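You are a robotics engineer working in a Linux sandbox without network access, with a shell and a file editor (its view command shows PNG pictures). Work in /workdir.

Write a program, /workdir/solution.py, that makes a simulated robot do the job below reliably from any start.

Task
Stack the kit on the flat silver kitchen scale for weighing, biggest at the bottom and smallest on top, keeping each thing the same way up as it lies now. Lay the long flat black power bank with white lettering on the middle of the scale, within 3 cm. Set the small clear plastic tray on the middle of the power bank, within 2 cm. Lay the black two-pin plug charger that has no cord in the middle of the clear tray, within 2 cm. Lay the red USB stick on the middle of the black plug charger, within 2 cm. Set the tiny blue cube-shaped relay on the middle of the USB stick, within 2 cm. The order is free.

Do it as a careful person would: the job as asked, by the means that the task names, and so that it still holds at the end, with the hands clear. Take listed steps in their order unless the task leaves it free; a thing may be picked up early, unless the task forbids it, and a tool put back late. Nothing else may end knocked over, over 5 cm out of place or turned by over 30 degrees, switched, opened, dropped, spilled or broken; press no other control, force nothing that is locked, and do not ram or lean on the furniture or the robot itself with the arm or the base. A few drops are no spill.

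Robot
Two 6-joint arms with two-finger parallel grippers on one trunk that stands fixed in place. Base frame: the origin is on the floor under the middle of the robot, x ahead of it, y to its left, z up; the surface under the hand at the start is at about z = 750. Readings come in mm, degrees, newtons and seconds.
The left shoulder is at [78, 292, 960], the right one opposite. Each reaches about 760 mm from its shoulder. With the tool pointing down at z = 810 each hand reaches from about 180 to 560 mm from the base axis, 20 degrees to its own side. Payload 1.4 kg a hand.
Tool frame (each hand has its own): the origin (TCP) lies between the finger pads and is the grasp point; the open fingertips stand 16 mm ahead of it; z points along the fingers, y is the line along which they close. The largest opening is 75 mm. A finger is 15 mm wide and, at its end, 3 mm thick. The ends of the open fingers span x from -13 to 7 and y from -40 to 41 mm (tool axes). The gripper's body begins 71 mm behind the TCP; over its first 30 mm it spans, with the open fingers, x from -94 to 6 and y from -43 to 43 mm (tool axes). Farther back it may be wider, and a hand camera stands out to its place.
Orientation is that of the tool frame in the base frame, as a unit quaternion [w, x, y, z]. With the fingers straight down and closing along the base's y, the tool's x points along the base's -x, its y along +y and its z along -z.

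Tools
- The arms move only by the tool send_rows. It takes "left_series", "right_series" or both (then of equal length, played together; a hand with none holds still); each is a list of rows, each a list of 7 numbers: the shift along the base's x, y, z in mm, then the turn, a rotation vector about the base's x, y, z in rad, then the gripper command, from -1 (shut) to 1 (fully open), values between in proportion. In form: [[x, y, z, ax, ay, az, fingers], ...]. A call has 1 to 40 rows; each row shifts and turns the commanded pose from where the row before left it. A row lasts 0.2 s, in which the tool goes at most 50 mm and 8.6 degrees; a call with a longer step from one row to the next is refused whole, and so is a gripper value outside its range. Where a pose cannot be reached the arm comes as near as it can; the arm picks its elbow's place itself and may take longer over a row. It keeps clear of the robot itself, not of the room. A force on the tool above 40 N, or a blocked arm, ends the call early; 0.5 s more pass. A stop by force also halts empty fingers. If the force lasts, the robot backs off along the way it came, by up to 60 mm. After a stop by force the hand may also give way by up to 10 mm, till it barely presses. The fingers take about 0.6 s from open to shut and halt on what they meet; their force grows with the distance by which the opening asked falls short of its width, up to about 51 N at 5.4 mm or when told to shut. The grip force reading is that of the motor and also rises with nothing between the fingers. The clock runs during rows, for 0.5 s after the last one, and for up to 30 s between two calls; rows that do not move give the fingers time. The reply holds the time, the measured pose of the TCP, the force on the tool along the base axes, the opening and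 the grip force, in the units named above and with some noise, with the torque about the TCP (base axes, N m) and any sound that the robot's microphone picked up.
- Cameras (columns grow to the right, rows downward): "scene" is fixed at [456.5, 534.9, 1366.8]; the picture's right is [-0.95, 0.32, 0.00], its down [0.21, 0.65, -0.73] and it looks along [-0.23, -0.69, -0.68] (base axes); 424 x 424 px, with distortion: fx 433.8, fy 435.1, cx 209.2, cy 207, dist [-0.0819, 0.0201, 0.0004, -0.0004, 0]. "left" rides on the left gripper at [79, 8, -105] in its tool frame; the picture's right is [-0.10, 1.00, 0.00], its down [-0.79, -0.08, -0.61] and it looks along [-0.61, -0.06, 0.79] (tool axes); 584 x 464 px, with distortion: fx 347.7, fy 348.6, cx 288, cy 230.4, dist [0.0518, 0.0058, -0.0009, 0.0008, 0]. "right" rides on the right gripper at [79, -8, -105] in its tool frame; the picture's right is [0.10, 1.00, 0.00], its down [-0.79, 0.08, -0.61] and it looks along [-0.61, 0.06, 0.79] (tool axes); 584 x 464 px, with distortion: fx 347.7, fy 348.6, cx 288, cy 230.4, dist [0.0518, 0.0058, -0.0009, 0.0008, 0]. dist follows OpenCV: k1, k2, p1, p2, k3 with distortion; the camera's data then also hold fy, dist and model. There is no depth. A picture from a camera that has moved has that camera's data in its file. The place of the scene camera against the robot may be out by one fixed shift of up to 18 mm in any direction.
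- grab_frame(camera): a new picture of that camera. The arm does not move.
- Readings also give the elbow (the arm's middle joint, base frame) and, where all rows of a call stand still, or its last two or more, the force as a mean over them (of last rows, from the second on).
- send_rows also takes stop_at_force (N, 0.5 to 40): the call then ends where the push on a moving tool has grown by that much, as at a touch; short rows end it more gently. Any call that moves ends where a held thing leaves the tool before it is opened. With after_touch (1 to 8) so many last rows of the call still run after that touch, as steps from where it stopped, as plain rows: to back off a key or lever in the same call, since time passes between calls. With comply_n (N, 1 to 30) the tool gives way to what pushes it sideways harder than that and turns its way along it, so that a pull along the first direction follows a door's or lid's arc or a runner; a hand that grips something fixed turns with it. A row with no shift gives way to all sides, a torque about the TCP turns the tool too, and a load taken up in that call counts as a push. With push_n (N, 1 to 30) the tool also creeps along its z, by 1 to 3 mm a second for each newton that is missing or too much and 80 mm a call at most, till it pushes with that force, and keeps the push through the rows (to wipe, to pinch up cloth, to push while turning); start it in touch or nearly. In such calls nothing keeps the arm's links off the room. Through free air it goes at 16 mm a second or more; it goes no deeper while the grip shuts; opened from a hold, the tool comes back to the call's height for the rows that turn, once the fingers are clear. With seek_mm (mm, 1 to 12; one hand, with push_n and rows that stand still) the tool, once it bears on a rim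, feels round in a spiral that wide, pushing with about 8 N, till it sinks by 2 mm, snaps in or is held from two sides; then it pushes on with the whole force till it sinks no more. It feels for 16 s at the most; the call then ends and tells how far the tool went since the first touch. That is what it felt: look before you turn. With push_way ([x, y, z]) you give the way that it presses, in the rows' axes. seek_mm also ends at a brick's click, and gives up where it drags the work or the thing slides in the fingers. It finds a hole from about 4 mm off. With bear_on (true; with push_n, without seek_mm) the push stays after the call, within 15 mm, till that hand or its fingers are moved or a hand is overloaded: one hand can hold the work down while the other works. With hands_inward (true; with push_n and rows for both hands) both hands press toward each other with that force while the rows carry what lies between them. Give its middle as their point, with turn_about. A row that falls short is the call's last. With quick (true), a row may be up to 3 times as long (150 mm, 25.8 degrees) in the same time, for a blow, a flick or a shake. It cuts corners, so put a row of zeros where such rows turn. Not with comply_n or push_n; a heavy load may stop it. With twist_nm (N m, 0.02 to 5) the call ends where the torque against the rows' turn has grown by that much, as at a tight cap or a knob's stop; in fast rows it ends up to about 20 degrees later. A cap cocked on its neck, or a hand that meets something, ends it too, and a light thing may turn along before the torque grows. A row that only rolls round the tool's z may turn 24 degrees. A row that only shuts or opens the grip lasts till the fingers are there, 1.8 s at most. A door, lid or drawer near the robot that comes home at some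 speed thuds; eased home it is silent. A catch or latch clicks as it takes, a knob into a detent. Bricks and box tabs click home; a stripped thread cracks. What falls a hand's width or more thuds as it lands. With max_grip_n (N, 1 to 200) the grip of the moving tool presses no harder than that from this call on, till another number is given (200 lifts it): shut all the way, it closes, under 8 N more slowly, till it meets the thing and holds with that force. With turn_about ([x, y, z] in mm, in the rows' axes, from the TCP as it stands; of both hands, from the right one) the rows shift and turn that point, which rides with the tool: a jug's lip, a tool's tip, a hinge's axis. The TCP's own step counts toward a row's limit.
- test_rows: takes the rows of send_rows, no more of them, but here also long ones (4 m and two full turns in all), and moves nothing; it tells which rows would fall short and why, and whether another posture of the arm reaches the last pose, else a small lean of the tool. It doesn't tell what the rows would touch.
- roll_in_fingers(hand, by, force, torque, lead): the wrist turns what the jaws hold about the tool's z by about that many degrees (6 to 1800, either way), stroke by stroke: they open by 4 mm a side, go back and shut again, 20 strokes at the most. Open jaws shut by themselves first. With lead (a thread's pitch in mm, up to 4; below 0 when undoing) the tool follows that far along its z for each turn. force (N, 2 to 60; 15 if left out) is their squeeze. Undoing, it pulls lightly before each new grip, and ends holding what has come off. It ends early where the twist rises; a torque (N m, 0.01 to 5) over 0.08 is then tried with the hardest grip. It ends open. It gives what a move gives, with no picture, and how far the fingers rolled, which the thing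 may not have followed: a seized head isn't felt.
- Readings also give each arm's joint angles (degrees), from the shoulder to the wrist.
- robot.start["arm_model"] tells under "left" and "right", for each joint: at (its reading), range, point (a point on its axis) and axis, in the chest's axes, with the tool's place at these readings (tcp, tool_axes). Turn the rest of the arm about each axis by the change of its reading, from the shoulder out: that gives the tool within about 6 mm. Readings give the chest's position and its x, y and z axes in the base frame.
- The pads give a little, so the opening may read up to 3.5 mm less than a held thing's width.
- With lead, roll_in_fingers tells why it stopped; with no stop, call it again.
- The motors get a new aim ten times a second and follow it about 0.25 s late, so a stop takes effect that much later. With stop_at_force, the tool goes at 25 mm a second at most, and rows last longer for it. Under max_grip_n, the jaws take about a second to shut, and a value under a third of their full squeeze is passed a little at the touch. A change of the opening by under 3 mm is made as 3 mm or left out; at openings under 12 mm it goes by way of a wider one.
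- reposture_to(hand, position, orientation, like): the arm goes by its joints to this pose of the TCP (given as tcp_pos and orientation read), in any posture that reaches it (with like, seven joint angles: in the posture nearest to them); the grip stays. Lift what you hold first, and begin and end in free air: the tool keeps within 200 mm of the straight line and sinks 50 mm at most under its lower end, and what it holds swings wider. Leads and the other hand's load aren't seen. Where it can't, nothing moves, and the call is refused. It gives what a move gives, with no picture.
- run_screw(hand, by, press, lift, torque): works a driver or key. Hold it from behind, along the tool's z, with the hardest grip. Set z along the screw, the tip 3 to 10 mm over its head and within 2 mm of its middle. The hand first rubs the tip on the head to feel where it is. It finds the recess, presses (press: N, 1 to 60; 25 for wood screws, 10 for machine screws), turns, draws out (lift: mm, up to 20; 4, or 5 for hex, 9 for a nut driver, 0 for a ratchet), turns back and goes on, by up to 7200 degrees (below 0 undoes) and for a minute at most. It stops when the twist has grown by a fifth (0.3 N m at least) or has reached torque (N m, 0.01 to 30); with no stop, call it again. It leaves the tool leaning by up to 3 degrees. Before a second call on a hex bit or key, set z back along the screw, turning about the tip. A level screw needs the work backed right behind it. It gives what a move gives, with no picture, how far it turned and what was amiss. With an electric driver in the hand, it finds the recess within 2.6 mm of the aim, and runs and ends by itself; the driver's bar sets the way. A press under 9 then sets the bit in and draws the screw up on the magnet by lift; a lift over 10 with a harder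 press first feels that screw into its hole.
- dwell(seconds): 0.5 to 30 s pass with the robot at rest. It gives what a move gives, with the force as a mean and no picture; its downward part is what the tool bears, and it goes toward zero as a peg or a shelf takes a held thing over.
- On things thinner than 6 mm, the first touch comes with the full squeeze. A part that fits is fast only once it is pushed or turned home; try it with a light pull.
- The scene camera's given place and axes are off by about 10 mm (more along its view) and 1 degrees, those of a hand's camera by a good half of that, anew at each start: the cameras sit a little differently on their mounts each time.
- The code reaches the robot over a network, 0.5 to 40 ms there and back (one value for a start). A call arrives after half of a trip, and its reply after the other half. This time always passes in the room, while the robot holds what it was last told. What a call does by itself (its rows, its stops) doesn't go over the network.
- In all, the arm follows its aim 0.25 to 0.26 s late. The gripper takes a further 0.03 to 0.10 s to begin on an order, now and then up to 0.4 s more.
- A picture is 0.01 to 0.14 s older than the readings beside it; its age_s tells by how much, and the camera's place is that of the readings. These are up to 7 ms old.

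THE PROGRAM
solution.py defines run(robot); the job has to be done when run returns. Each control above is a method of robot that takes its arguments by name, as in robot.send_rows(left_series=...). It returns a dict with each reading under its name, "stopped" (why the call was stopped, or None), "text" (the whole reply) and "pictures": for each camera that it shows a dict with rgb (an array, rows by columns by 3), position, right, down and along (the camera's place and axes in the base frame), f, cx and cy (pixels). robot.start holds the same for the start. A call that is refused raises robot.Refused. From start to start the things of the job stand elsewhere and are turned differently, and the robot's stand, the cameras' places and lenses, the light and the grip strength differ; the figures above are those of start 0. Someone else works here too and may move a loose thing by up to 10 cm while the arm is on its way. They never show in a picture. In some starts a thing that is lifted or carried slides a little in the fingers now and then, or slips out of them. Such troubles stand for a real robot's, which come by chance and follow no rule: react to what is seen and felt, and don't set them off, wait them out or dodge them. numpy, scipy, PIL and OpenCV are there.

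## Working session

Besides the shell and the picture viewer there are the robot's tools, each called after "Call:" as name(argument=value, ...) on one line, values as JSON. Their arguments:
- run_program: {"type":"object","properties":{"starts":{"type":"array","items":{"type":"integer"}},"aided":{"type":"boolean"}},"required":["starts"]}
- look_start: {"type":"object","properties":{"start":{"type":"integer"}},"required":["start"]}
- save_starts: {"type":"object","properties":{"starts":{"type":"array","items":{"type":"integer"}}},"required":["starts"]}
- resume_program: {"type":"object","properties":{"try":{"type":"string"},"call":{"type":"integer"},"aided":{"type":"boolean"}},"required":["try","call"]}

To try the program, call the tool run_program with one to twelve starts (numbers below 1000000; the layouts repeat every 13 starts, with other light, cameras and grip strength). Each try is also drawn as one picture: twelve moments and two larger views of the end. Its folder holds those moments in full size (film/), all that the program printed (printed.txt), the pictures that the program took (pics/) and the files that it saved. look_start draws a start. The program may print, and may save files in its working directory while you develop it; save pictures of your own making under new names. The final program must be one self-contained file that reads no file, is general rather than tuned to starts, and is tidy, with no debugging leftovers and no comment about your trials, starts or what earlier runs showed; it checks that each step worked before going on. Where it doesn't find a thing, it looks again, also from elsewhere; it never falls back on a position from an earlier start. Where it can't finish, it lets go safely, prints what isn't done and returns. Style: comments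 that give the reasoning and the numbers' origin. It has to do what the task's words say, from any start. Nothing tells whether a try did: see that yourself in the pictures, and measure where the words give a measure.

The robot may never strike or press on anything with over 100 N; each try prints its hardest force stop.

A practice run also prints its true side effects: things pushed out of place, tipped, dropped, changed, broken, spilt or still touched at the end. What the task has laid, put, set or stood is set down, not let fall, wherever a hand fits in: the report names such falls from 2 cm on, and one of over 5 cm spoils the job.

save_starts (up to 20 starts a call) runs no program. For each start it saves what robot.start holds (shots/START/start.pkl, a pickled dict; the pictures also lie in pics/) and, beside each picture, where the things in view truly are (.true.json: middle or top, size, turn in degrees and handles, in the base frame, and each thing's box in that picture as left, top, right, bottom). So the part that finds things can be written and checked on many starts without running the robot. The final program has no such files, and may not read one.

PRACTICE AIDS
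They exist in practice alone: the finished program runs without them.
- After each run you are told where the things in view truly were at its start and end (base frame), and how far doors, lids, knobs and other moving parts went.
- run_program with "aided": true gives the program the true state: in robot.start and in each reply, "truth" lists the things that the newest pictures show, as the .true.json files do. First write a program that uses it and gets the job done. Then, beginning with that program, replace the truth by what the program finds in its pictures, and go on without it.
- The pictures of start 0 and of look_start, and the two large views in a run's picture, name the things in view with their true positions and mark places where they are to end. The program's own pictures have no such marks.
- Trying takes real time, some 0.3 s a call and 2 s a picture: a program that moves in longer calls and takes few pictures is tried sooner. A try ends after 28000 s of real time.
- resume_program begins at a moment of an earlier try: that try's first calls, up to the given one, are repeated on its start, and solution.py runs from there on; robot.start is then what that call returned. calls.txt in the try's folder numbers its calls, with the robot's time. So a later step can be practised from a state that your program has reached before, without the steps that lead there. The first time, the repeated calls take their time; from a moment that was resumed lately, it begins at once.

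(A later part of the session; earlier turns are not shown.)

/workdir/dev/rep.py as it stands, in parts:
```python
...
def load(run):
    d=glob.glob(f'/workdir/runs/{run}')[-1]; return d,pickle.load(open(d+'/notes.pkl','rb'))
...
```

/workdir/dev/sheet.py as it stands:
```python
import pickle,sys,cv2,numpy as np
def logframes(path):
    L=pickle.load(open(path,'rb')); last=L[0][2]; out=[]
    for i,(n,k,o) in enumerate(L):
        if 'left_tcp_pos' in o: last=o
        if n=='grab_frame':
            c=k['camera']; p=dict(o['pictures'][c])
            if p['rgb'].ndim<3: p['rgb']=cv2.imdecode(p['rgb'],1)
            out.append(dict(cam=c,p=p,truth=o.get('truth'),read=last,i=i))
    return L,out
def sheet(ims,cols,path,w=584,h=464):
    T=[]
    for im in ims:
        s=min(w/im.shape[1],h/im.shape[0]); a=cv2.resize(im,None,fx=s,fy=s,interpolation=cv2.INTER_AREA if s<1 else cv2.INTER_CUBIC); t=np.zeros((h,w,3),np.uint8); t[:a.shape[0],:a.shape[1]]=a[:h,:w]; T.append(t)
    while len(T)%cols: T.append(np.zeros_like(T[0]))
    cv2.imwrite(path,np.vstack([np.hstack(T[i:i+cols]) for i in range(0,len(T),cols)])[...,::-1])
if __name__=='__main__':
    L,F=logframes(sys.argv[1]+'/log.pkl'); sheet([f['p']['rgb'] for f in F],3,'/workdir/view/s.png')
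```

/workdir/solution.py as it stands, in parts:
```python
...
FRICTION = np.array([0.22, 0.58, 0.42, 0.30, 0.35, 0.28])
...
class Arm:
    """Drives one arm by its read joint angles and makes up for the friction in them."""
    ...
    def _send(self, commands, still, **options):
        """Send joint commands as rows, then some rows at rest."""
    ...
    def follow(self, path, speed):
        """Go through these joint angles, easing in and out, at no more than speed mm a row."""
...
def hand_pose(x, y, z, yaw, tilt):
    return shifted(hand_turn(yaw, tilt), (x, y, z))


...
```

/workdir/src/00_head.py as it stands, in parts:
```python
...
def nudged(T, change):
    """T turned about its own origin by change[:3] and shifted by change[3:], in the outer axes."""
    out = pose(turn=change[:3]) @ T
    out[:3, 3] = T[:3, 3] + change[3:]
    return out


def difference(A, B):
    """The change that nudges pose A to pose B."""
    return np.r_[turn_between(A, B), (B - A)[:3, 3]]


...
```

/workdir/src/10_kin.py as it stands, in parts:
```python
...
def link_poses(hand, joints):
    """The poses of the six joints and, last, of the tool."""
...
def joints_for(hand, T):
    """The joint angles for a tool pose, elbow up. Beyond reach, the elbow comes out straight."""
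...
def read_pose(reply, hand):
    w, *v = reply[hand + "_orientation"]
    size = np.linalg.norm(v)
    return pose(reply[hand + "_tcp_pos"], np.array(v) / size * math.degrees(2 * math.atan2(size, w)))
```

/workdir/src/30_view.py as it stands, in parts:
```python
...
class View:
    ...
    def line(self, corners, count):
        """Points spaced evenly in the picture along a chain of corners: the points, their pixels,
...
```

View /workdir/view/s.png

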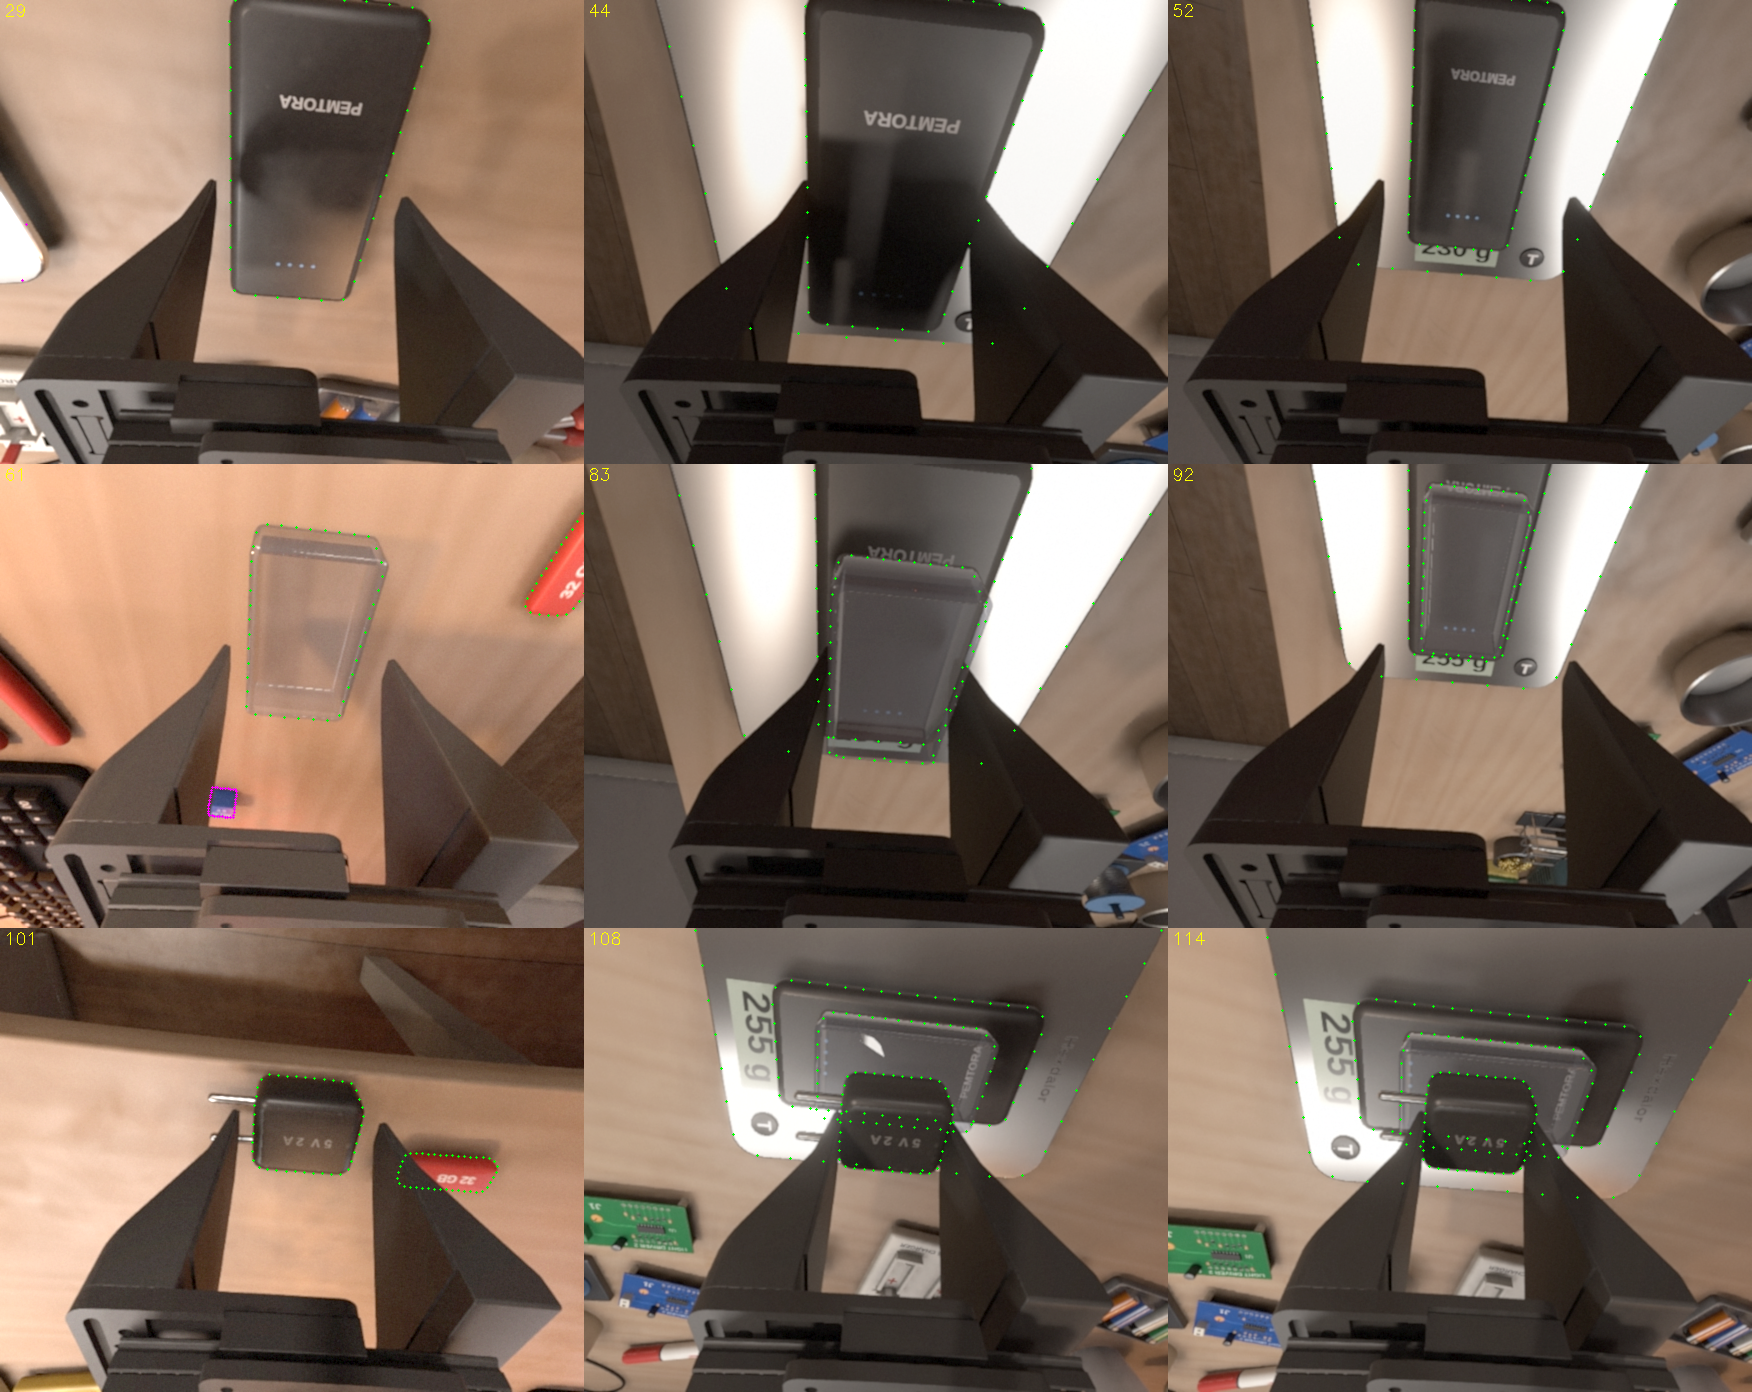

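```bash
cd /workdir && export OMP_NUM_THREADS=1 && cat > /tmp/s.py <<'E'
exec(open('/workdir/dev/rep.py').read().split("if __name__")[0])
def show(run,hand,a,b):
    d,N=load(run); L=pickle.load(open(d+'/log.pkl','rb'))
    T=read_pose(L[0][2],hand)
    for i,(n,k,o) in enumerate(L):
        if n!='send_rows' or hand+'_series' not in k: continue
        for r in k[hand+'_series']: T=nudged(T,np.r_[np.degrees(r[3:6]),r[:3]])
        if o['stopped']: T=read_pose(o,hand)
        if a<=i<=b:
            q=joints_for(hand,read_pose(o,hand)); c=joints_for(hand,T)
            print(i,len(k[hand+'_series']),'q',q,'lead',c-q,'p',np.array(o[hand+'_tcp_pos']),'F',np.array(o[hand+'_force']))
show('007_start26','right',114,137)
print()
show('007_start25','right',107,125)
E
python /tmp/s.py
```

```text
114 18 q [40.8  43.07 74.73 60.24 -0.07 -4.01] lead [-0.06  0.61 -0.34  0.19  0.32 -0.31] p [372.  -34.4 849.9] F [-6.6 -5.5  0.3]
116 3 q [40.78 43.16 74.58 60.3  -0.07 -4.04] lead [-0.04  0.52 -0.18  0.13  0.32 -0.29] p [372.4 -34.3 849.9] F [-3.7 -3.5 -0.1]
117 9 q [40.77 47.06 79.21 52.03 -0.4  -4.15] lead [-0.11  0.63  0.55 -0.6  -0.15 -0.2 ] p [371.8 -33.8 801.7] F [-1.1 -0.1  2. ]
118 2 q [40.62 47.46 79.32 51.99 -0.08 -4.2 ] lead [-0.31  0.35  0.57 -0.74  0.18 -0.15] p [371.9 -36.4 798.6] F [-1.6 -1.8  0. ]
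119 2 q [40.87 47.43 79.27 51.89  0.11 -4.2 ] lead [-0.2  -0.66  0.62 -0.87 -0.   -0.14] p [371.7 -34.9 798.9] F [0.5 0.2 0.1]
120 2 q [40.66 47.25 79.58 51.54 -0.19 -4.15] lead [-0.45 -0.91  0.31 -0.52 -0.47 -0.19] p [372.2 -35.3 798.8] F [-0.8  0.7 -1.4]
121 2 q [40.45 47.22 78.65 52.24 -0.59 -4.36] lead [-0.24 -0.97  0.46 -0.52 -0.07  0.02] p [374.5 -34.  802.6] F [ 5.2  5.2 -1.7]
122 2 q [40.78 47.15 79.79 51.43 -0.19 -4.24] lead [-0.04 -0.9   0.56 -0.49  0.37 -0.1 ] p [371.3 -35.  798.7] F [ 3.9  3.7 -0.9]
123 2 q [40.57 47.13 79.8  51.81 -0.19 -4.25] lead [-0.19 -0.87 -0.44 -0.05  0.37 -0.1 ] p [371.1 -37.2 799.1] F [-0.1  0.1 -1.9]
125 6 q [40.61 48.71 82.07 47.91  0.07 -3.95] lead [-0.37  0.54  0.66 -0.93  0.09  0.33] p [369.6 -38.8 778.3] F [-1.9 -0.8  2.1]
126 2 q [40.4  48.73 82.75 46.93 -0.44 -4.  ] lead [-0.35  0.52  0.18 -0.39 -0.14  0.38] p [369.5 -38.9 775.3] F [-1.  -0.7  1. ]
127 2 q [40.37 48.89 81.7  47.96 -0.01 -3.93] lead [-0.32  0.35  0.2  -0.49  0.1   0.31] p [371.7 -38.9 778.3] F [-2.9 -3.6  0.7]
128 2 q [40.25 48.79 82.61 46.9  -0.41 -3.9 ] lead [-0.2  -0.5   0.4  -0.3  -0.16  0.27] p [370.8 -39.2 775.3] F [ 1.5  0.5 -0.4]
129 2 q [40.47 48.66 82.71 47.11 -0.22 -3.83] lead [ 0.04 -0.48 -0.58  0.45  0.3   0.21] p [369.3 -39.1 776. ] F [-0.4 -1.6 -1.6]
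130 2 q [40.54 48.75 81.88 47.88 -0.11 -3.77] lead [-0.03 -0.57 -0.32  0.04  0.19  0.14] p [370.4 -37.9 778.6] F [-0.5 -0.7 -1.6]
131 2 q [40.31 48.65 82.29 47.32 -0.15 -3.88] lead [-0.21 -0.53  0.21 -0.2   0.23  0.26] p [371.5 -39.  777.6] F [ 3.   3.3 -1.8]
133 2 q [40.49 48.79 82.32 47.37 -0.22 -3.81] lead [ 0.03  0.28  0.39 -0.43  0.3   0.19] p [369.9 -38.4 776.6] F [-0.4 -0.6  1. ]
134 2 q [40.32 48.67 82.78 46.92 -0.19 -3.88] lead [-0.13  0.46  0.23 -0.3   0.26  0.25] p [370.3 -39.8 775.6] F [2.8 0.9 0.7]
135 2 q [40.48 48.84 82.38 47.26 -0.22 -3.82] lead [ 0.12  0.46 -0.19 -0.04  0.3   0.2 ] p [369.9 -38.5 776. ] F [-3.2 -2.8  0.7]
136 3 q [40.6  49.01 81.95 47.49  0.04 -3.81] lead [-0.01  0.29  0.23 -0.26  0.04  0.18] p [370.7 -37.6 776.4] F [-2.9 -2.1  1. ]
137 6 q [40.49 47.15 80.57 51.3  -0.04 -3.92] lead [ 0.07 -1.17  0.1  -0.12  0.11  0.26] p [369.6 -39.4 796. ] F [ 1.4  0.2 -2.7]

107 23 q [-23.47  37.05  82.17  59.5    0.86 -35.42] lead [-0.35  0.54 -0.49  0.26 -0.02 -0.47] p [ 408.5 -481.6  862.7] F [-4.9  3.7 -1. ]
109 5 q [-24.04  38.85  83.67  57.15   0.34 -35.74] lead [-0.28  0.53  0.05 -0.11 -0.06 -0.25] p [ 405.8 -483.2  844. ] F [-0.1 -0.2  0.5]
110 2 q [-23.84  38.98  83.23  57.7    0.61 -35.66] lead [-0.12  0.4  -0.49  0.07  0.31 -0.34] p [ 406.  -482.6  845.2] F [-3.5  2.5 -0.1]
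111 2 q [-23.97  38.89  83.17  57.43   0.89 -35.79] lead [-0.41 -0.39 -0.44 -0.25  0.03 -0.21] p [ 406.8 -484.9  846. ] F [ 0.7  0.9 -1.2]
112 2 q [-24.19  38.95  82.99  57.47   0.32 -35.78] lead [-0.19 -0.46 -0.25 -0.3  -0.24 -0.22] p [ 407.4 -485.   846. ] F [-1.5  0.5 -1.5]
113 2 q [-23.92  38.89  83.43  57.18   0.64 -35.85] lead [ 0.05 -0.5   0.1  -0.01  0.1  -0.15] p [ 406.9 -483.8  844.8] F [ 3.6 -2.6 -0.6]
115 6 q [-23.84  40.24  85.04  54.12   0.58 -35.32] lead [ 0.11  1.49  0.63 -1.32 -0.35 -0.06] p [ 407.8 -483.1  828.5] F [-0.6 -0.1  4.6]
116 2 q [-23.65  40.44  85.02  53.92   1.1  -34.91] lead [-0.03  2.3   1.19 -2.43 -0.98 -0.47] p [ 408.2 -483.2  827.4] F [ 1.3 -0.4  8.7]
117 2 q [-23.93  40.54  85.52  53.22   1.04 -35.64] lead [-0.16  3.19  1.36 -2.93 -1.56 -0.74] p [ 407.3 -485.2  824.6] F [-6.3  2.8 11.1]
118 2 q [-23.68  40.71  85.51  53.05   1.04 -35.62] lead [ 0.02  3.91  1.37 -3.17 -2.23 -0.76] p [ 408.4 -483.8  823.4] F [-1.5  1.1 13. ]
119 2 q [-23.86  41.34  84.84  53.61   1.07 -35.69] lead [-0.18  4.    2.11 -3.96 -2.94 -0.69] p [ 407.9 -485.1  822. ] F [-4.5  2.6 13.2]
120 2 q [-23.66  40.79  85.79  52.49   1.18 -35.62] lead [-0.02  3.71  1.89 -3.64 -3.76 -0.76] p [ 408.8 -484.3  821.7] F [ 1.5  0.4 14.1]
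121 2 q [-23.91  41.03  85.42  52.88   0.94 -35.97] lead [-0.17  4.69  1.49 -3.32 -4.33 -0.41] p [ 408.3 -485.4  821.5] F [-4.5  1.7 14.2]
122 2 q [-23.71  41.07  85.44  52.68   0.98 -35.43] lead [ 0.04  5.13  2.41 -4.05 -4.85 -0.16] p [ 409.4 -484.2  821.1] F [-2.5  1.  17.6]
123 2 q [-23.87  41.13  85.48  52.57   0.98 -35.24] lead [-0.16  5.67  2.86 -4.29 -5.47 -0.35] p [ 408.9 -485.   820.5] F [-1.5  1.3 20.4]
124 2 q [-23.64  41.22  85.46  52.5    0.99 -35.12] lead [-0.02  6.13  3.34 -4.46 -6.09 -0.47] p [ 409.8 -483.6  819.9] F [-0.5  1.6 22.2]
125 3 q [-23.59  41.25  85.69  52.54   0.23 -35.18] lead [-0.07  6.1   3.11 -4.5  -5.34 -0.41] p [ 409.4 -480.7  818.6] F [-0.3  0.3 21. ]
```

```bash
cd /workdir && cat build.sh && cat > dev/probe_settle.py <<'E'
import pickle
def run(robot):
    rng=np.random.default_rng(int(robot.start['left_tcp_pos'][0]*10)); out=[]
    for hand,P in (('right',(400,-120,900,20,0)),('right',(380,-400,900,-30,5))):
        arm=Arm(robot,hand); 
        if out: arm.reply=last.reply; arm.command=last.command
        last=arm
        arm.follow(np.linspace(arm.joints,joints_for(hand,hand_pose(*P)),10)[1:],32)
        c0=arm.command.copy()
        for n,still in ((1,1),(3,0),(6,0),(3,3)):
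            for i in range(28):
                c=c0+FRICTION*rng.uniform(-2.5,2.5,6) if i%2==0 else arm.command+FRICTION*rng.uniform(-.7,.7,6)*(rng.random(6)<.6)
                b=arm.joints; cb=arm.command.copy()
                arm._send(list(np.linspace(arm.command,c,n+1)[1:]),still)
                out.append((P[1],n,still,cb,c,b,arm.joints))
    pickle.dump(out,open('probe.pkl','wb'))
E
cat src/[0-9]*.py dev/probe_settle.py > solution.py
```

```text
#!/bin/sh
cd /workdir; cat src/[0-9]*.py > solution.py; [ "$1" = final ] || cat dev/logwrap.py >> solution.py; python -c "import solution" && wc -l solution.py
```

Call:
run_program(starts=[1,9], aided=true)

```text
start 1: the program ran to its end; ended at 314 s after 226 calls; force stops 0; side effects: none; picture: runs/008_start1/film.png
truly, at the start (base frame, mm): power bank middle [380.0, 60.0, 758.0], turned -90.0 degrees; kitchen scale middle [380.0, -120.0, 759.0], turned -90.0 degrees; small clear tray middle [440.0, 200.0, 762.0], turned -90.0 degrees; plug charger middle [320.0, 180.0, 762.0], turned -90.0 degrees; usb stick middle [300.0, 290.0, 754.0], turned -90.0 degrees; relay middle [410.0, 310.0, 758.0], turned -90.0 degrees; kitchen scale tare button middle [294.0, -175.0, 769.0], slid to -0.0 (shut 0.0, open 2.0); wide clear box lid middle [375.0, 581.0, 928.0], turned -89.0 degrees; keypad double zero key middle [544.0, 352.0, 770.0], slid to -0.0 (shut 0.0, open 3.0); keypad dot key middle [544.0, 371.0, 770.0], slid to -0.0 (shut 0.0, open 3.0); keypad zero key middle [544.0, 400.0, 770.0], slid to -0.0 (shut 0.0, open 3.0); keypad ok key middle [563.0, 353.0, 770.0], slid to -0.0 (shut 0.0, open 3.0); wide clear box middle [375.0, 581.0, 850.0], turned -89.0 degrees; keypad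 three key middle [563.0, 372.0, 770.0], slid to -0.0 (shut 0.0, open 3.0); keypad two key middle [563.0, 391.0, 770.0], slid to -0.0 (shut 0.0, open 3.0); pliers middle [550.0, 225.0, 758.0], turned -76.0 degrees
truly, at the end (base frame, mm): power bank middle [380.0, 60.0, 758.0], turned -90.0 degrees; kitchen scale middle [380.0, -120.0, 759.0], turned -90.0 degrees; small clear tray middle [440.0, 200.0, 762.0], turned -90.0 degrees; plug charger middle [320.0, 180.0, 762.0], turned -90.0 degrees; usb stick middle [300.0, 290.0, 754.0], turned -90.0 degrees; relay middle [410.0, 310.0, 758.0], turned -90.0 degrees; circuit board middle [555.0, -445.0, 762.0], turned -86.0 degrees; wide clear box lid middle [375.0, 581.0, 928.0], turned -89.0 degrees; steel dish middle [582.0, -320.0, 766.0], turned -90.0 degrees; kitchen scale tare button middle [294.0, -175.0, 769.0], slid to -0.0 (shut 0.0, open 2.0); keypad double zero key middle [544.0, 352.0, 770.0], slid to -0.0 (shut 0.0, open 3.0); keypad dot key middle [544.0, 371.0, 770.0], slid to -0.0 (shut 0.0, open 3.0); keypad zero key middle [544.0, 400.0, 770.0], slid to -0.0 (shut 0.0, open 3.0); wide clear box middle [375.0, 581.0, 850.0], turned -89.0 degrees; keypad ok key middle [563.0, 353.0, 770.0], slid to -0.0 (shut 0.0, open 3.0); keypad three key middle [563.0, 372.0, 770.0], slid to -0.0 (shut 0.0, open 3.0)
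truly, parts that move: kitchen scale tare button slides from 0 (shut) to 2 (open) mm: -0 at the start, -0 to -0 on the way, -0 at the end; keypad double zero key slides from 0 (shut) to 3 (open) mm: -0 at the start, -0 to -0 on the way, -0 at the end; keypad dot key slides from 0 (shut) to 3 (open) mm: -0 at the start, -0 to -0 on the way, -0 at the end; keypad zero key slides from 0 (shut) to 3 (open) mm: -0 at the start, -0 to -0 on the way, -0 at the end; keypad ok key slides from 0 (shut) to 3 (open) mm: -0 at the start, -0 to -0 on the way, -0 at the end; keypad three key slides from 0 (shut) to 3 (open) mm: -0 at the start, -0 to -0 on the way, -0 at the end; keypad two key slides from 0 (shut) to 3 (open) mm: -0 at the start, -0 to -0 on the way, -0 at the end; test button slides from 0 (shut) to 3 (open) mm: -0 at the start, -0 to -0 on the way, -0 at the end

start 9: the program ran to its end; ended at 312 s after 226 calls; force stops 0; side effects: none; picture: runs/008_start9/film.png
truly, at the start (base frame, mm): power bank middle [430.0, -40.0, 758.0], turned -90.0 degrees; kitchen scale middle [430.0, -220.0, 759.0], turned -90.0 degrees; small clear tray middle [490.0, 100.0, 762.0], turned -90.0 degrees; plug charger middle [370.0, 80.0, 762.0], turned -90.0 degrees; usb stick middle [350.0, 190.0, 754.0], turned -90.0 degrees; relay middle [460.0, 210.0, 758.0], turned -90.0 degrees; kitchen scale tare button middle [344.0, -275.0, 769.0], slid to -0.0 (shut 0.0, open 2.0); wide clear box lid middle [425.0, 481.0, 928.0], turned -89.0 degrees; wide clear box middle [425.0, 481.0, 850.0], turned -89.0 degrees; keypad double zero key middle [594.0, 252.0, 770.0], slid to -0.0 (shut 0.0, open 3.0); keypad dot key middle [594.0, 271.0, 770.0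], slid to -0.0 (shut 0.0, open 3.0); keypad zero key middle [594.0, 300.0, 770.0], slid to -0.0 (shut 0.0, open 3.0); forward arrow key middle [593.0, 333.0, 770.0], slid to -0.0 (shut 0.0, open 3.0); keypad ok key middle [613.0, 253.0, 770.0], slid to -0.0 (shut 0.0, open 3.0); down arrow key middle [593.0, 352.0, 770.0], slid to -0.0 (shut 0.0, open 3.0); keypad three key middle [613.0, 272.0, 770.0], slid to -0.0 (shut 0.0, open 3.0)
truly, at the end (base frame, mm): power bank middle [430.0, -40.0, 758.0], turned -90.0 degrees; kitchen scale middle [430.0, -220.0, 759.0], turned -90.0 degrees; small clear tray middle [490.0, 100.0, 762.0], turned -90.0 degrees; plug charger middle [370.0, 80.0, 762.0], turned -90.0 degrees; usb stick middle [350.0, 190.0, 754.0], turned -90.0 degrees; relay middle [460.0, 210.0, 758.0], turned -90.0 degrees; kitchen scale tare button middle [344.0, -275.0, 769.0], slid to -0.0 (shut 0.0, open 2.0); wide clear box lid middle [425.0, 481.0, 928.0], turned -89.0 degrees; steel dish middle [632.0, -420.0, 766.0], turned -90.0 degrees; cell charger middle [625.0, -285.0, 764.0], turned -95.0 degrees; circuit board middle [605.0, -545.0, 762.0], turned -86.0 degrees; wide clear box middle [425.0, 481.0, 850.0], turned -89.0 degrees; charger switch middle [660.0, -322.0, 774.0], turned to -0.0 degrees (shut 0.0, open 40.0); test button middle [627.0, -189.0, 769.0], slid to -0.0 (shut 0.0, open 3.0); keypad double zero key middle [594.0, 252.0, 770.0], slid to -0.0 (shut 0.0, open 3.0); keypad dot key middle [594.0, 271.0, 770.0], slid to -0.0 (shut 0.0, open 3.0)
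truly, parts that move: kitchen scale tare button slides from 0 (shut) to 2 (open) mm: -0 at the start, -0 to -0 on the way, -0 at the end; keypad double zero key slides from 0 (shut) to 3 (open) mm: -0 at the start, -0 to -0 on the way, -0 at the end; keypad dot key slides from 0 (shut) to 3 (open) mm: -0 at the start, -0 to -0 on the way, -0 at the end; keypad zero key slides from 0 (shut) to 3 (open) mm: -0 at the start, -0 to -0 on the way, -0 at the end; forward arrow key slides from 0 (shut) to 3 (open) mm: -0 at the start, -0 to -0 on the way, -0 at the end; keypad ok key slides from 0 (shut) to 3 (open) mm: -0 at the start, -0 to -0 on the way, -0 at the end; down arrow key slides from 0 (shut) to 3 (open) mm: -0 at the start, -0 to -0 on the way, -0 at the end; keypad three key slides from 0 (shut) to 3 (open) mm: -0 at the start, -0 to -0 on the way, -0 at the end
```

```bash
cd /workdir && export OMP_NUM_THREADS=1 && cat > /tmp/q.py <<'E'
exec(open('/workdir/dev/h.py').read())
import matplotlib
E
python -c "import matplotlib; print('mpl')" ; cat > /tmp/q.py <<'E'
exec(open('/workdir/dev/h.py').read())
from scipy.optimize import least_squares
for s in (1,9):
    D=pickle.load(open(f'/workdir/runs/008_start{s}/probe.pkl','rb'))
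    for P in (-120,-400):
        for n,st in ((1,1),(3,0),(6,0),(3,3)):
            d=[x for x in D if x[:3]==(P,n,st)]; cb,c,b,a=(np.array([x[i] for x in d]) for i in (3,4,5,6))
            out=[]
            for j in range(6):
                f=lambda p: np.clip(b[:,j],c[:,j]-p[0]-p[1],c[:,j]-p[0]+p[1])-a[:,j]
                r=least_squares(f,[np.mean(c[:,j]-a[:,j]),FRICTION[j]*.7]); out.append((*r.x,np.std(r.fun)))
            o=np.array(out); print(s,P,n,st,'droop',o[:,0],'F',o[:,1],'res',o[:,2])
E
python /tmp/q.py
```

```text
1 -120 1 1 droop [-0.09 -0.31 -0.31 -0.   -0.    0.01] F [0.29 0.99 0.83 0.38 0.32 0.28] res [0.08 0.16 0.31 0.27 0.11 0.1 ]
1 -120 3 0 droop [-0.03 -0.11 -0.1   0.07 -0.04 -0.22] F [0.18 0.75 0.27 0.16 0.23 0.34] res [0.07 0.17 0.27 0.13 0.07 0.1 ]
1 -120 6 0 droop [ 0.   -0.31  0.28 -0.14 -0.1  -0.17] F [0.17 0.88 0.25 0.11 0.37 0.19] res [0.08 0.15 0.28 0.16 0.12 0.09]
1 -120 3 3 droop [-0.1  -0.36  0.27  0.05 -0.12 -0.37] F [0.14 0.73 0.33 0.18 0.4  0.21] res [0.07 0.1  0.22 0.17 0.1  0.07]
1 -400 1 1 droop [-0.17  0.07 -0.28  0.25  0.03 -0.31] F [0.2  0.81 0.26 0.23 0.25 0.32] res [0.06 0.17 0.17 0.18 0.08 0.13]
1 -400 3 0 droop [ 0.02  0.02 -0.26  0.26  0.03 -0.24] F [0.18 0.59 0.24 0.16 0.3  0.26] res [0.13 0.15 0.12 0.17 0.11 0.13]
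1 -400 6 0 droop [ 0.09 -0.06 -0.43  0.38  0.2  -0.02] F [0.13 0.64 0.27 0.08 0.37 0.26] res [0.11 0.18 0.2  0.18 0.1  0.12]
1 -400 3 3 droop [ 0.05 -0.17 -0.31  0.46  0.22  0.11] F [0.21 0.75 0.23 0.25 0.27 0.3 ] res [0.08 0.11 0.18 0.18 0.09 0.08]
9 -120 1 1 droop [-0.02 -0.29  0.1   0.06 -0.08  0.06] F [0.2  0.88 0.34 0.28 0.26 0.25] res [0.1  0.11 0.24 0.19 0.09 0.07]
9 -120 3 0 droop [-0.09 -0.19 -0.08  0.04 -0.02 -0.12] F [0.16 0.76 0.3  0.15 0.33 0.25] res [0.08 0.11 0.22 0.17 0.1  0.11]
9 -120 6 0 droop [-0.16 -0.11  0.18 -0.07  0.02 -0.12] F [0.11 0.83 0.17 0.21 0.32 0.17] res [0.07 0.1  0.29 0.21 0.1  0.11]
9 -120 3 3 droop [-0.28 -0.2   0.43 -0.24 -0.16 -0.14] F [0.11 0.75 0.26 0.12 0.28 0.36] res [0.07 0.08 0.19 0.14 0.11 0.11]
9 -400 1 1 droop [-0.5   0.15 -0.36  0.01 -0.25 -0.33] F [0.15 0.74 0.25 0.35 0.36 0.22] res [0.06 0.12 0.15 0.11 0.11 0.1 ]
9 -400 3 0 droop [-0.38  0.17 -0.22 -0.05 -0.19 -0.21] F [0.15 0.62 0.21 0.02 0.35 0.28] res [0.07 0.13 0.09 0.11 0.08 0.07]
9 -400 6 0 droop [-0.57  0.2  -0.22  0.04 -0.24 -0.33] F [0.15 0.56 0.27 0.17 0.27 0.23] res [0.11 0.1  0.17 0.14 0.1  0.09]
9 -400 3 3 droop [-0.7   0.28 -0.27 -0.   -0.33 -0.54] F [0.13 0.7  0.3  0.22 0.33 0.22] res [0.08 0.1  0.2  0.17 0.08 0.09]Traceback (most recent call last):
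  File "<string>", line 1, in <module>
    import matplotlib; print('mpl')
    ^^^^^^^^^^^^^^^^^
ModuleNotFoundError: No module named 'matplotlib'
```

```bash
cd /workdir && export OMP_NUM_THREADS=1 && cat > /tmp/s.py <<'E'
exec(open('/workdir/dev/rep.py').read().split("if __name__")[0])
d,N=load('007_start26'); L=pickle.load(open(d+'/log.pkl','rb')); hand='right'
for i,(n,k,o) in enumerate(L):
    if n=='send_rows' and 114<=i<=137:
        J=np.array(o[hand+'_joint angles']); q=joints_for(hand,read_pose(o,hand)); print(i,J,q-np.delete(J,2)*np.sign(np.delete(J,2)*q),o[hand+'_orientation'],o[hand+'_tcp_pos'])
print(L[120][2]['text'])
print(L[120][1])
print('idle left')
for i in (114,116,118,120,122): o=L[i][2]; print(o['left_tcp_pos'],o['left_orientation'],o['left_joint angles'])
E
python /tmp/s.py
```

```text
114 [40.8 43.1  0.  74.7 60.2 90.  -3.9] [ 0.   -0.03  0.03  0.04 89.93 -0.11] [0.016, -0.381, 0.924, 0.006] [372.0, -34.4, 849.9]
116 [40.8 43.2  0.  74.6 60.2 90.  -4. ] [-0.02 -0.04 -0.02  0.1  89.93 -0.04] [0.016, -0.381, 0.924, 0.006] [372.4, -34.3, 849.9]
117 [40.8 47.2  0.  79.  52.2 89.6 -4.1] [-0.03 -0.14  0.21 -0.17 89.2  -0.05] [0.013, -0.382, 0.924, 0.008] [371.8, -33.8, 801.7]
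118 [40.6 47.5  0.  79.2 52.  90.  -4.1] [ 0.02 -0.04  0.12 -0.01 89.92 -0.1 ] [0.01, -0.381, 0.924, 0.004] [371.9, -36.4, 798.6]
119 [40.9 47.5  0.  79.2 51.9 90.1 -4.2] [ -0.03  -0.07   0.07  -0.01 -89.99  -0.  ] [0.012, -0.383, 0.923, 0.003] [371.7, -34.9, 798.9]
120 [40.6 47.4  0.  79.4 51.7 89.7 -4.2] [ 0.06 -0.15  0.18 -0.16 89.51  0.05] [0.013, -0.381, 0.924, 0.006] [372.2, -35.3, 798.8]
121 [40.5 47.3  0.  78.4 52.3 89.4 -4.3] [-0.05 -0.08  0.25 -0.06 88.81 -0.06] [0.014, -0.381, 0.924, 0.01] [374.5, -34.0, 802.6]
122 [40.8 47.3  0.  79.6 51.5 89.8 -4.2] [-0.02 -0.15  0.19 -0.07 89.61 -0.04] [0.013, -0.383, 0.924, 0.006] [371.3, -35.0, 798.7]
123 [40.6 47.2  0.  79.6 51.9 89.8 -4.2] [-0.03 -0.07  0.2  -0.09 89.61 -0.05] [0.01, -0.381, 0.924, 0.005] [371.1, -37.2, 799.1]
125 [40.6 48.8  0.  81.9 47.9 90.  -4. ] [  0.01  -0.09   0.17   0.01 -89.93   0.05] [0.011, -0.379, 0.925, 0.003] [369.6, -38.8, 778.3]
126 [40.4 48.8  0.  82.6 47.  89.6 -4. ] [ 0.   -0.07  0.15 -0.07 89.16 -0.  ] [0.012, -0.378, 0.926, 0.008] [369.5, -38.9, 775.3]
127 [40.4 48.9  0.  81.7 47.9 90.  -3.9] [-0.03 -0.01  0.    0.06 89.99 -0.03] [0.012, -0.377, 0.926, 0.004] [371.7, -38.9, 778.3]
128 [40.2 48.8  0.  82.5 46.9 89.6 -3.8] [ 0.05 -0.01  0.11 -0.   89.19 -0.1 ] [0.013, -0.376, 0.927, 0.008] [370.8, -39.2, 775.3]
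129 [40.5 48.8  0.  82.4 47.3 89.9 -3.8] [-0.03 -0.14  0.31 -0.19 89.68 -0.03] [0.012, -0.377, 0.926, 0.006] [369.3, -39.1, 776.0]
130 [40.5 48.8  0.  81.8 47.9 89.9 -3.8] [ 0.04 -0.05  0.08 -0.02 89.79  0.03] [0.012, -0.377, 0.926, 0.005] [370.4, -37.9, 778.6]
131 [40.3 48.8  0.  82.  47.5 89.9 -3.8] [ 0.01 -0.15  0.29 -0.18 89.75 -0.08] [0.014, -0.376, 0.926, 0.006] [371.5, -39.0, 777.6]
133 [40.5 48.9  0.  82.2 47.4 89.8 -3.8] [-0.01 -0.11  0.12 -0.03 89.58 -0.01] [0.012, -0.377, 0.926, 0.006] [369.9, -38.4, 776.6]
134 [40.3 48.9  0.  82.5 47.1 89.8 -3.8] [ 0.02 -0.23  0.28 -0.18 89.61 -0.08] [0.013, -0.376, 0.926, 0.006] [370.3, -39.8, 775.6]
135 [40.5 48.9  0.  82.2 47.4 89.8 -3.8] [-0.02 -0.06  0.18 -0.14 89.58 -0.02] [0.012, -0.377, 0.926, 0.006] [369.9, -38.5, 776.0]
136 [40.6 49.1  0.  81.7 47.6 90.  -3.8] [  0.    -0.09   0.25  -0.11 -89.96  -0.01] [0.013, -0.378, 0.926, 0.004] [370.7, -37.6, 776.4]
137 [40.5 47.2  0.  80.5 51.3 90.  -3.9] [-0.01 -0.05  0.07  0.   89.96 -0.02] [0.008, -0.378, 0.926, 0.003] [369.6, -39.4, 796.0]
time: 197.0
left_tcp_pos: [220.0, 363.2, 1030.2]
left_orientation: [0.108, -0.004, 0.994, -0.005]
left_force: [-0.9, -1.5, -1.4]
left_wrist_torque: [-0.01, -0.06, 0.0]
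left_grip_width: 74.5
left_finger_force: 0.1
left_joint angles: [-21.3, -21.7, 0.0, 109.6, 80.7, 85.1, -20.4]
left_elbow: [-12.9, 272.0, 1204.9]
right_tcp_pos: [372.2, -35.3, 798.8]
right_orientation: [0.013, -0.381, 0.924, 0.006]
right_force: [-0.8, 0.7, -1.4]
right_wrist_torque: [-0.04, -0.02, 0.02]
right_grip_width: 64.1
right_finger_force: 0.0
right_joint angles: [40.6, 47.4, 0.0, 79.4, 51.7, 89.7, -4.2]
right_elbow: [222.9, -160.1, 1139.1]
right joints allow a turn about the tool's z of: [120.0, -110.0]
chest position: [-0.2, -0.1, 960.0]
chest axes: [[1.0, 0.0, 0.0], [0.0, 1.0, 0.0], [0.0, 0.0, 1.0]]
{'right_series': [[1.5918981199657765, -0.07133195227671507, 2.9044682948380114, 0.015008297486110413, 0.0029344869859167073, -0.0074430390489981894, 0.7066666666666668], [0.0, 0.0, 0.0, 0.0, 0.0, 0.0, 0.7066666666666668]]}
idle left
[219.9, 363.1, 1030.0] [0.108, -0.003, 0.994, -0.005] [-21.2, -21.8, 0.0, 109.6, 80.7, 85.1, -20.4]
[219.9, 363.1, 1030.1] [0.108, -0.003, 0.994, -0.005] [-21.2, -21.8, 0.0, 109.6, 80.7, 85.1, -20.4]
[220.0, 363.1, 1030.2] [0.108, -0.004, 0.994, -0.005] [-21.2, -21.8, 0.0, 109.6, 80.7, 85.1, -20.4]
[220.0, 363.2, 1030.2] [0.108, -0.004, 0.994, -0.005] [-21.3, -21.7, 0.0, 109.6, 80.7, 85.1, -20.4]
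[220.0, 363.2, 1030.3] [0.108, -0.004, 0.994, -0.005] [-21.3, -21.7, 0.0, 109.6, 80.7, 85.1, -20.4]
```

```bash
cd /workdir && export OMP_NUM_THREADS=1 && cat > /tmp/q.py <<'E'
exec(open('/workdir/dev/h.py').read())
from scipy.optimize import least_squares
im=np.full((2*300,6*300,3),255,np.uint8)
for r,s in enumerate((1,9)):
    D=pickle.load(open(f'/workdir/runs/008_start{s}/probe.pkl','rb'))
    for P in (-120,-400):
        for (n,st),col in zip(((1,1),(3,0),(6,0),(3,3)),((255,0,0),(0,160,0),(0,0,255),(0,0,0))):
            d=[x for x in D if x[:3]==(P,n,st)]; cb,c,b,a=(np.array([x[i] for x in d]) for i in (3,4,5,6))
            F=np.array([.17,.75,.28,.18,.3,.25])
            f=lambda p: (np.clip(b,c-p-F,c-p+F)-a).ravel()
            p=least_squares(f,np.mean(c-a,0)).x; pred=np.clip(b,c-p-F,c-p+F)
            e=np.array([difference(link_poses('right',u)[-1],link_poses('right',v)[-1]) for u,v in zip(pred,a)])
            print(s,P,n,st,'big',e[::2].std(0),'small',e[1::2].std(0))
            for j in range(6):
                for x,y in zip((c-p-b)[:,j]/FRICTION[j],(a-b)[:,j]/FRICTION[j]):
                    cv2.circle(im,(int(j*300+150+x*37),int(r*300+150-y*37)),2,col,-1)
                cv2.line(im,(j*300,r*300+150),(j*300+300,r*300+150),(200,200,200)); cv2.line(im,(j*300+150,r*300),(j*300+150,r*300+300),(200,200,200)); cv2.line(im,(j*300,r*300+300),(j*300+300,r*300),(200,200,200))
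cv2.imwrite('/workdir/view/s.png',im[...,::-1])
E
python /tmp/q.py
```

```text
1 -120 1 1 big [0.14 0.29 0.12 1.03 0.65 1.51] small [0.15 0.23 0.12 1.12 0.86 1.27]
1 -120 3 0 big [0.13 0.18 0.13 0.87 0.6  1.06] small [0.09 0.15 0.1  0.66 0.59 0.71]
1 -120 6 0 big [0.21 0.21 0.16 1.2  0.7  1.1 ] small [0.1  0.15 0.07 0.51 0.5  0.5 ]
1 -120 3 3 big [0.17 0.16 0.12 0.76 0.8  0.9 ] small [0.12 0.1  0.04 0.34 0.46 0.52]
1 -400 1 1 big [0.1  0.13 0.17 0.5  0.62 0.97] small [0.11 0.29 0.12 0.67 0.42 1.02]
1 -400 3 0 big [0.17 0.3  0.13 1.02 0.96 1.09] small [0.1  0.16 0.13 0.52 0.45 0.42]
1 -400 6 0 big [0.1  0.32 0.18 0.82 0.81 0.85] small [0.09 0.2  0.12 1.   0.46 0.82]
1 -400 3 3 big [0.09 0.17 0.13 0.6  0.66 0.9 ] small [0.12 0.22 0.09 0.95 0.6  0.68]
9 -120 1 1 big [0.1  0.19 0.13 0.91 0.67 1.09] small [0.11 0.18 0.08 0.83 0.46 0.8 ]
9 -120 3 0 big [0.14 0.15 0.18 0.5  0.74 0.9 ] small [0.12 0.14 0.09 0.53 0.67 0.44]
9 -120 6 0 big [0.11 0.25 0.15 0.98 0.54 1.37] small [0.11 0.18 0.08 0.97 0.48 0.84]
9 -120 3 3 big [0.17 0.21 0.13 0.95 0.75 0.89] small [0.08 0.16 0.14 0.68 0.47 0.51]
9 -400 1 1 big [0.15 0.17 0.12 0.87 0.43 0.46] small [0.09 0.1  0.11 0.39 0.32 0.38]
9 -400 3 0 big [0.08 0.14 0.09 0.45 0.39 0.7 ] small [0.09 0.25 0.08 0.66 0.4  0.88]
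9 -400 6 0 big [0.12 0.16 0.17 0.62 0.8  0.93] small [0.07 0.17 0.07 0.62 0.56 0.67]
9 -400 3 3 big [0.09 0.21 0.13 1.01 0.47 0.83] small [0.1  0.15 0.06 0.57 0.51 0.69]
```

View /workdir/view/s.png

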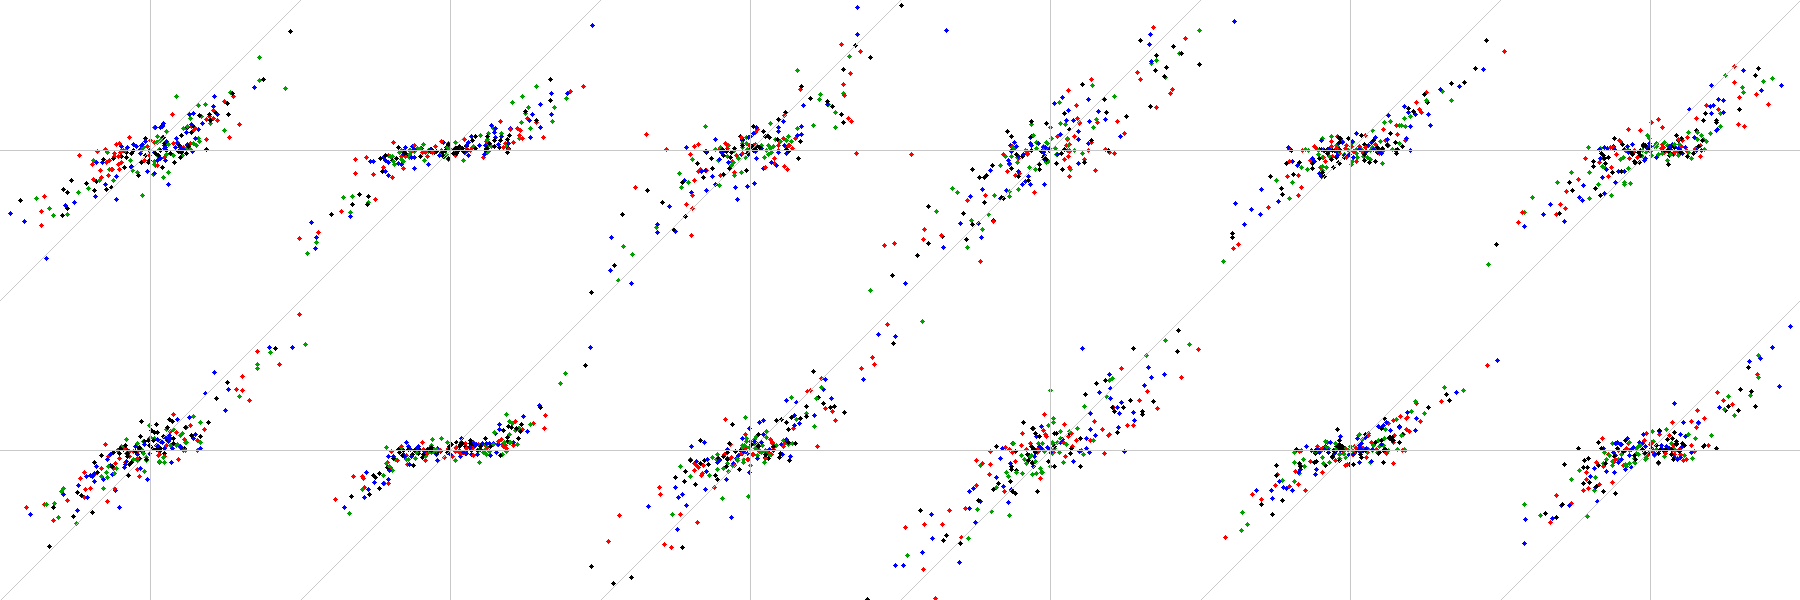

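```bash
cd /workdir && export OMP_NUM_THREADS=1 && cat > /tmp/q.py <<'E'
exec(open('/workdir/dev/h.py').read())
from scipy.optimize import least_squares
FK=lambda q: link_poses('right',q)[-1]
def model(p,b,c):
    l=c-p[:6]-b; F=p[6:12]; return b+p[12:18]*np.clip(l,-F,F)+(l-np.clip(l,-F,F))*p[18:24]
for s in (1,9):
    D=pickle.load(open(f'/workdir/runs/008_start{s}/probe.pkl','rb'))
    for P in (-120,-400):
        d=[x for x in D if x[0]==P]
        for rp,rr in ((1e-9,1e-9),(.1,1e-9),(1e-9,1e-3),(.1,1e-3),(1e-9,1e-4),(.01,1e-4),(1,1e-9),(1e-9,1e-2)):
            T=FK(d[0][3]); cs=[]
            for x in d:
                ps=[FK(q) for q in np.linspace(x[3],x[4],x[1]+1)]
                for A,B in zip(ps,ps[1:]):
                    e=difference(A,B); T=nudged(T,np.r_[np.degrees(np.round(np.radians(e[:3])/rr)*rr),np.round(e[3:]/rp)*rp])
                cs.append(joints_for('right',T))
            c=np.array(cs); b,a=(np.array([x[i] for x in d]) for i in (5,6))
            r=least_squares(lambda p:(model(p,b,c)-a).ravel(),np.r_[np.mean(c-a,0),FRICTION,[.2]*6,[1]*6])
            print(s,P,rp,rr,r.fun.reshape(-1,6).std(0), r.x[6:] if rp==rr==1e-9 else '')
E
python /tmp/q.py
```

```text
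1 -120 1e-09 1e-09 [0.08 0.15 0.32 0.2  0.11 0.12] [ 0.11  0.82  0.46  0.25  0.4   0.35 -0.04  0.12  0.24  0.45  0.22  0.22  0.66  0.73  0.94  0.77  0.91  0.78]
1 -120 0.1 1e-09 [0.08 0.14 0.27 0.19 0.11 0.11] 
1 -120 1e-09 0.001 [0.08 0.24 0.51 0.32 0.14 0.12] 
1 -120 0.1 0.001 [0.08 0.22 0.5  0.33 0.14 0.11] 
1 -120 1e-09 0.0001 [0.08 0.15 0.32 0.2  0.1  0.12] 
1 -120 0.01 0.0001 [0.08 0.15 0.32 0.2  0.1  0.12] 
1 -120 1 1e-09 [0.11 0.26 0.53 0.36 0.11 0.16] 
1 -120 1e-09 0.01 [0.13 0.28 0.6  0.38 0.27 0.2 ] 
1 -400 1e-09 1e-09 [0.11 0.16 0.17 0.18 0.11 0.14] [0.29 0.97 0.42 0.36 0.39 0.38 0.31 0.19 0.33 0.59 0.14 0.26 0.74 1.05 1.05 0.78 0.97 0.64]
1 -400 0.1 1e-09 [0.1  0.16 0.16 0.17 0.11 0.13] 
1 -400 1e-09 0.001 [0.11 0.17 0.22 0.23 0.13 0.16] 
1 -400 0.1 0.001 [0.09 0.17 0.19 0.21 0.13 0.15] 
1 -400 1e-09 0.0001 [0.11 0.16 0.17 0.19 0.1  0.14] 
1 -400 0.01 0.0001 [0.11 0.16 0.17 0.19 0.1  0.14] 
1 -400 1 1e-09 [0.18 0.38 0.4  0.34 0.1  0.19] 
1 -400 1e-09 0.01 [0.17 0.43 0.42 0.41 0.23 0.23] 
9 -120 1e-09 1e-09 [0.08 0.11 0.26 0.2  0.1  0.12] [0.15 0.84 0.7  0.42 0.27 0.45 0.33 0.07 0.36 0.49 0.15 0.28 0.7  0.92 1.22 0.88 0.75 0.95]
9 -120 0.1 1e-09 [0.07 0.12 0.23 0.18 0.1  0.11] 
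9 -120 1e-09 0.001 [0.09 0.18 0.41 0.33 0.11 0.12] 
9 -120 0.1 0.001 [0.08 0.17 0.39 0.32 0.11 0.12] 
9 -120 1e-09 0.0001 [0.08 0.11 0.25 0.18 0.1  0.12] 
9 -120 0.01 0.0001 [0.08 0.11 0.24 0.18 0.1  0.12] 
9 -120 1 1e-09 [0.14 0.19 0.39 0.35 0.1  0.14] 
9 -120 1e-09 0.01 [0.17 0.22 0.48 0.39 0.22 0.22] 
9 -400 1e-09 1e-09 [0.11 0.11 0.16 0.15 0.09 0.11] [0.23 0.61 0.37 0.16 0.43 0.29 0.19 0.07 0.33 0.21 0.19 0.2  0.91 0.8  0.94 0.8  0.88 0.82]
9 -400 0.1 1e-09 [0.08 0.11 0.15 0.15 0.09 0.1 ] 
9 -400 1e-09 0.001 [0.09 0.17 0.27 0.24 0.16 0.17] 
9 -400 0.1 0.001 [0.11 0.16 0.27 0.24 0.16 0.18] 
9 -400 1e-09 0.0001 [0.11 0.11 0.16 0.15 0.09 0.1 ] 
9 -400 0.01 0.0001 [0.11 0.11 0.16 0.15 0.09 0.1 ] 
9 -400 1 1e-09 [0.19 0.28 0.37 0.25 0.09 0.19] 
9 -400 1e-09 0.01 [0.18 0.33 0.41 0.33 0.19 0.23] 
```

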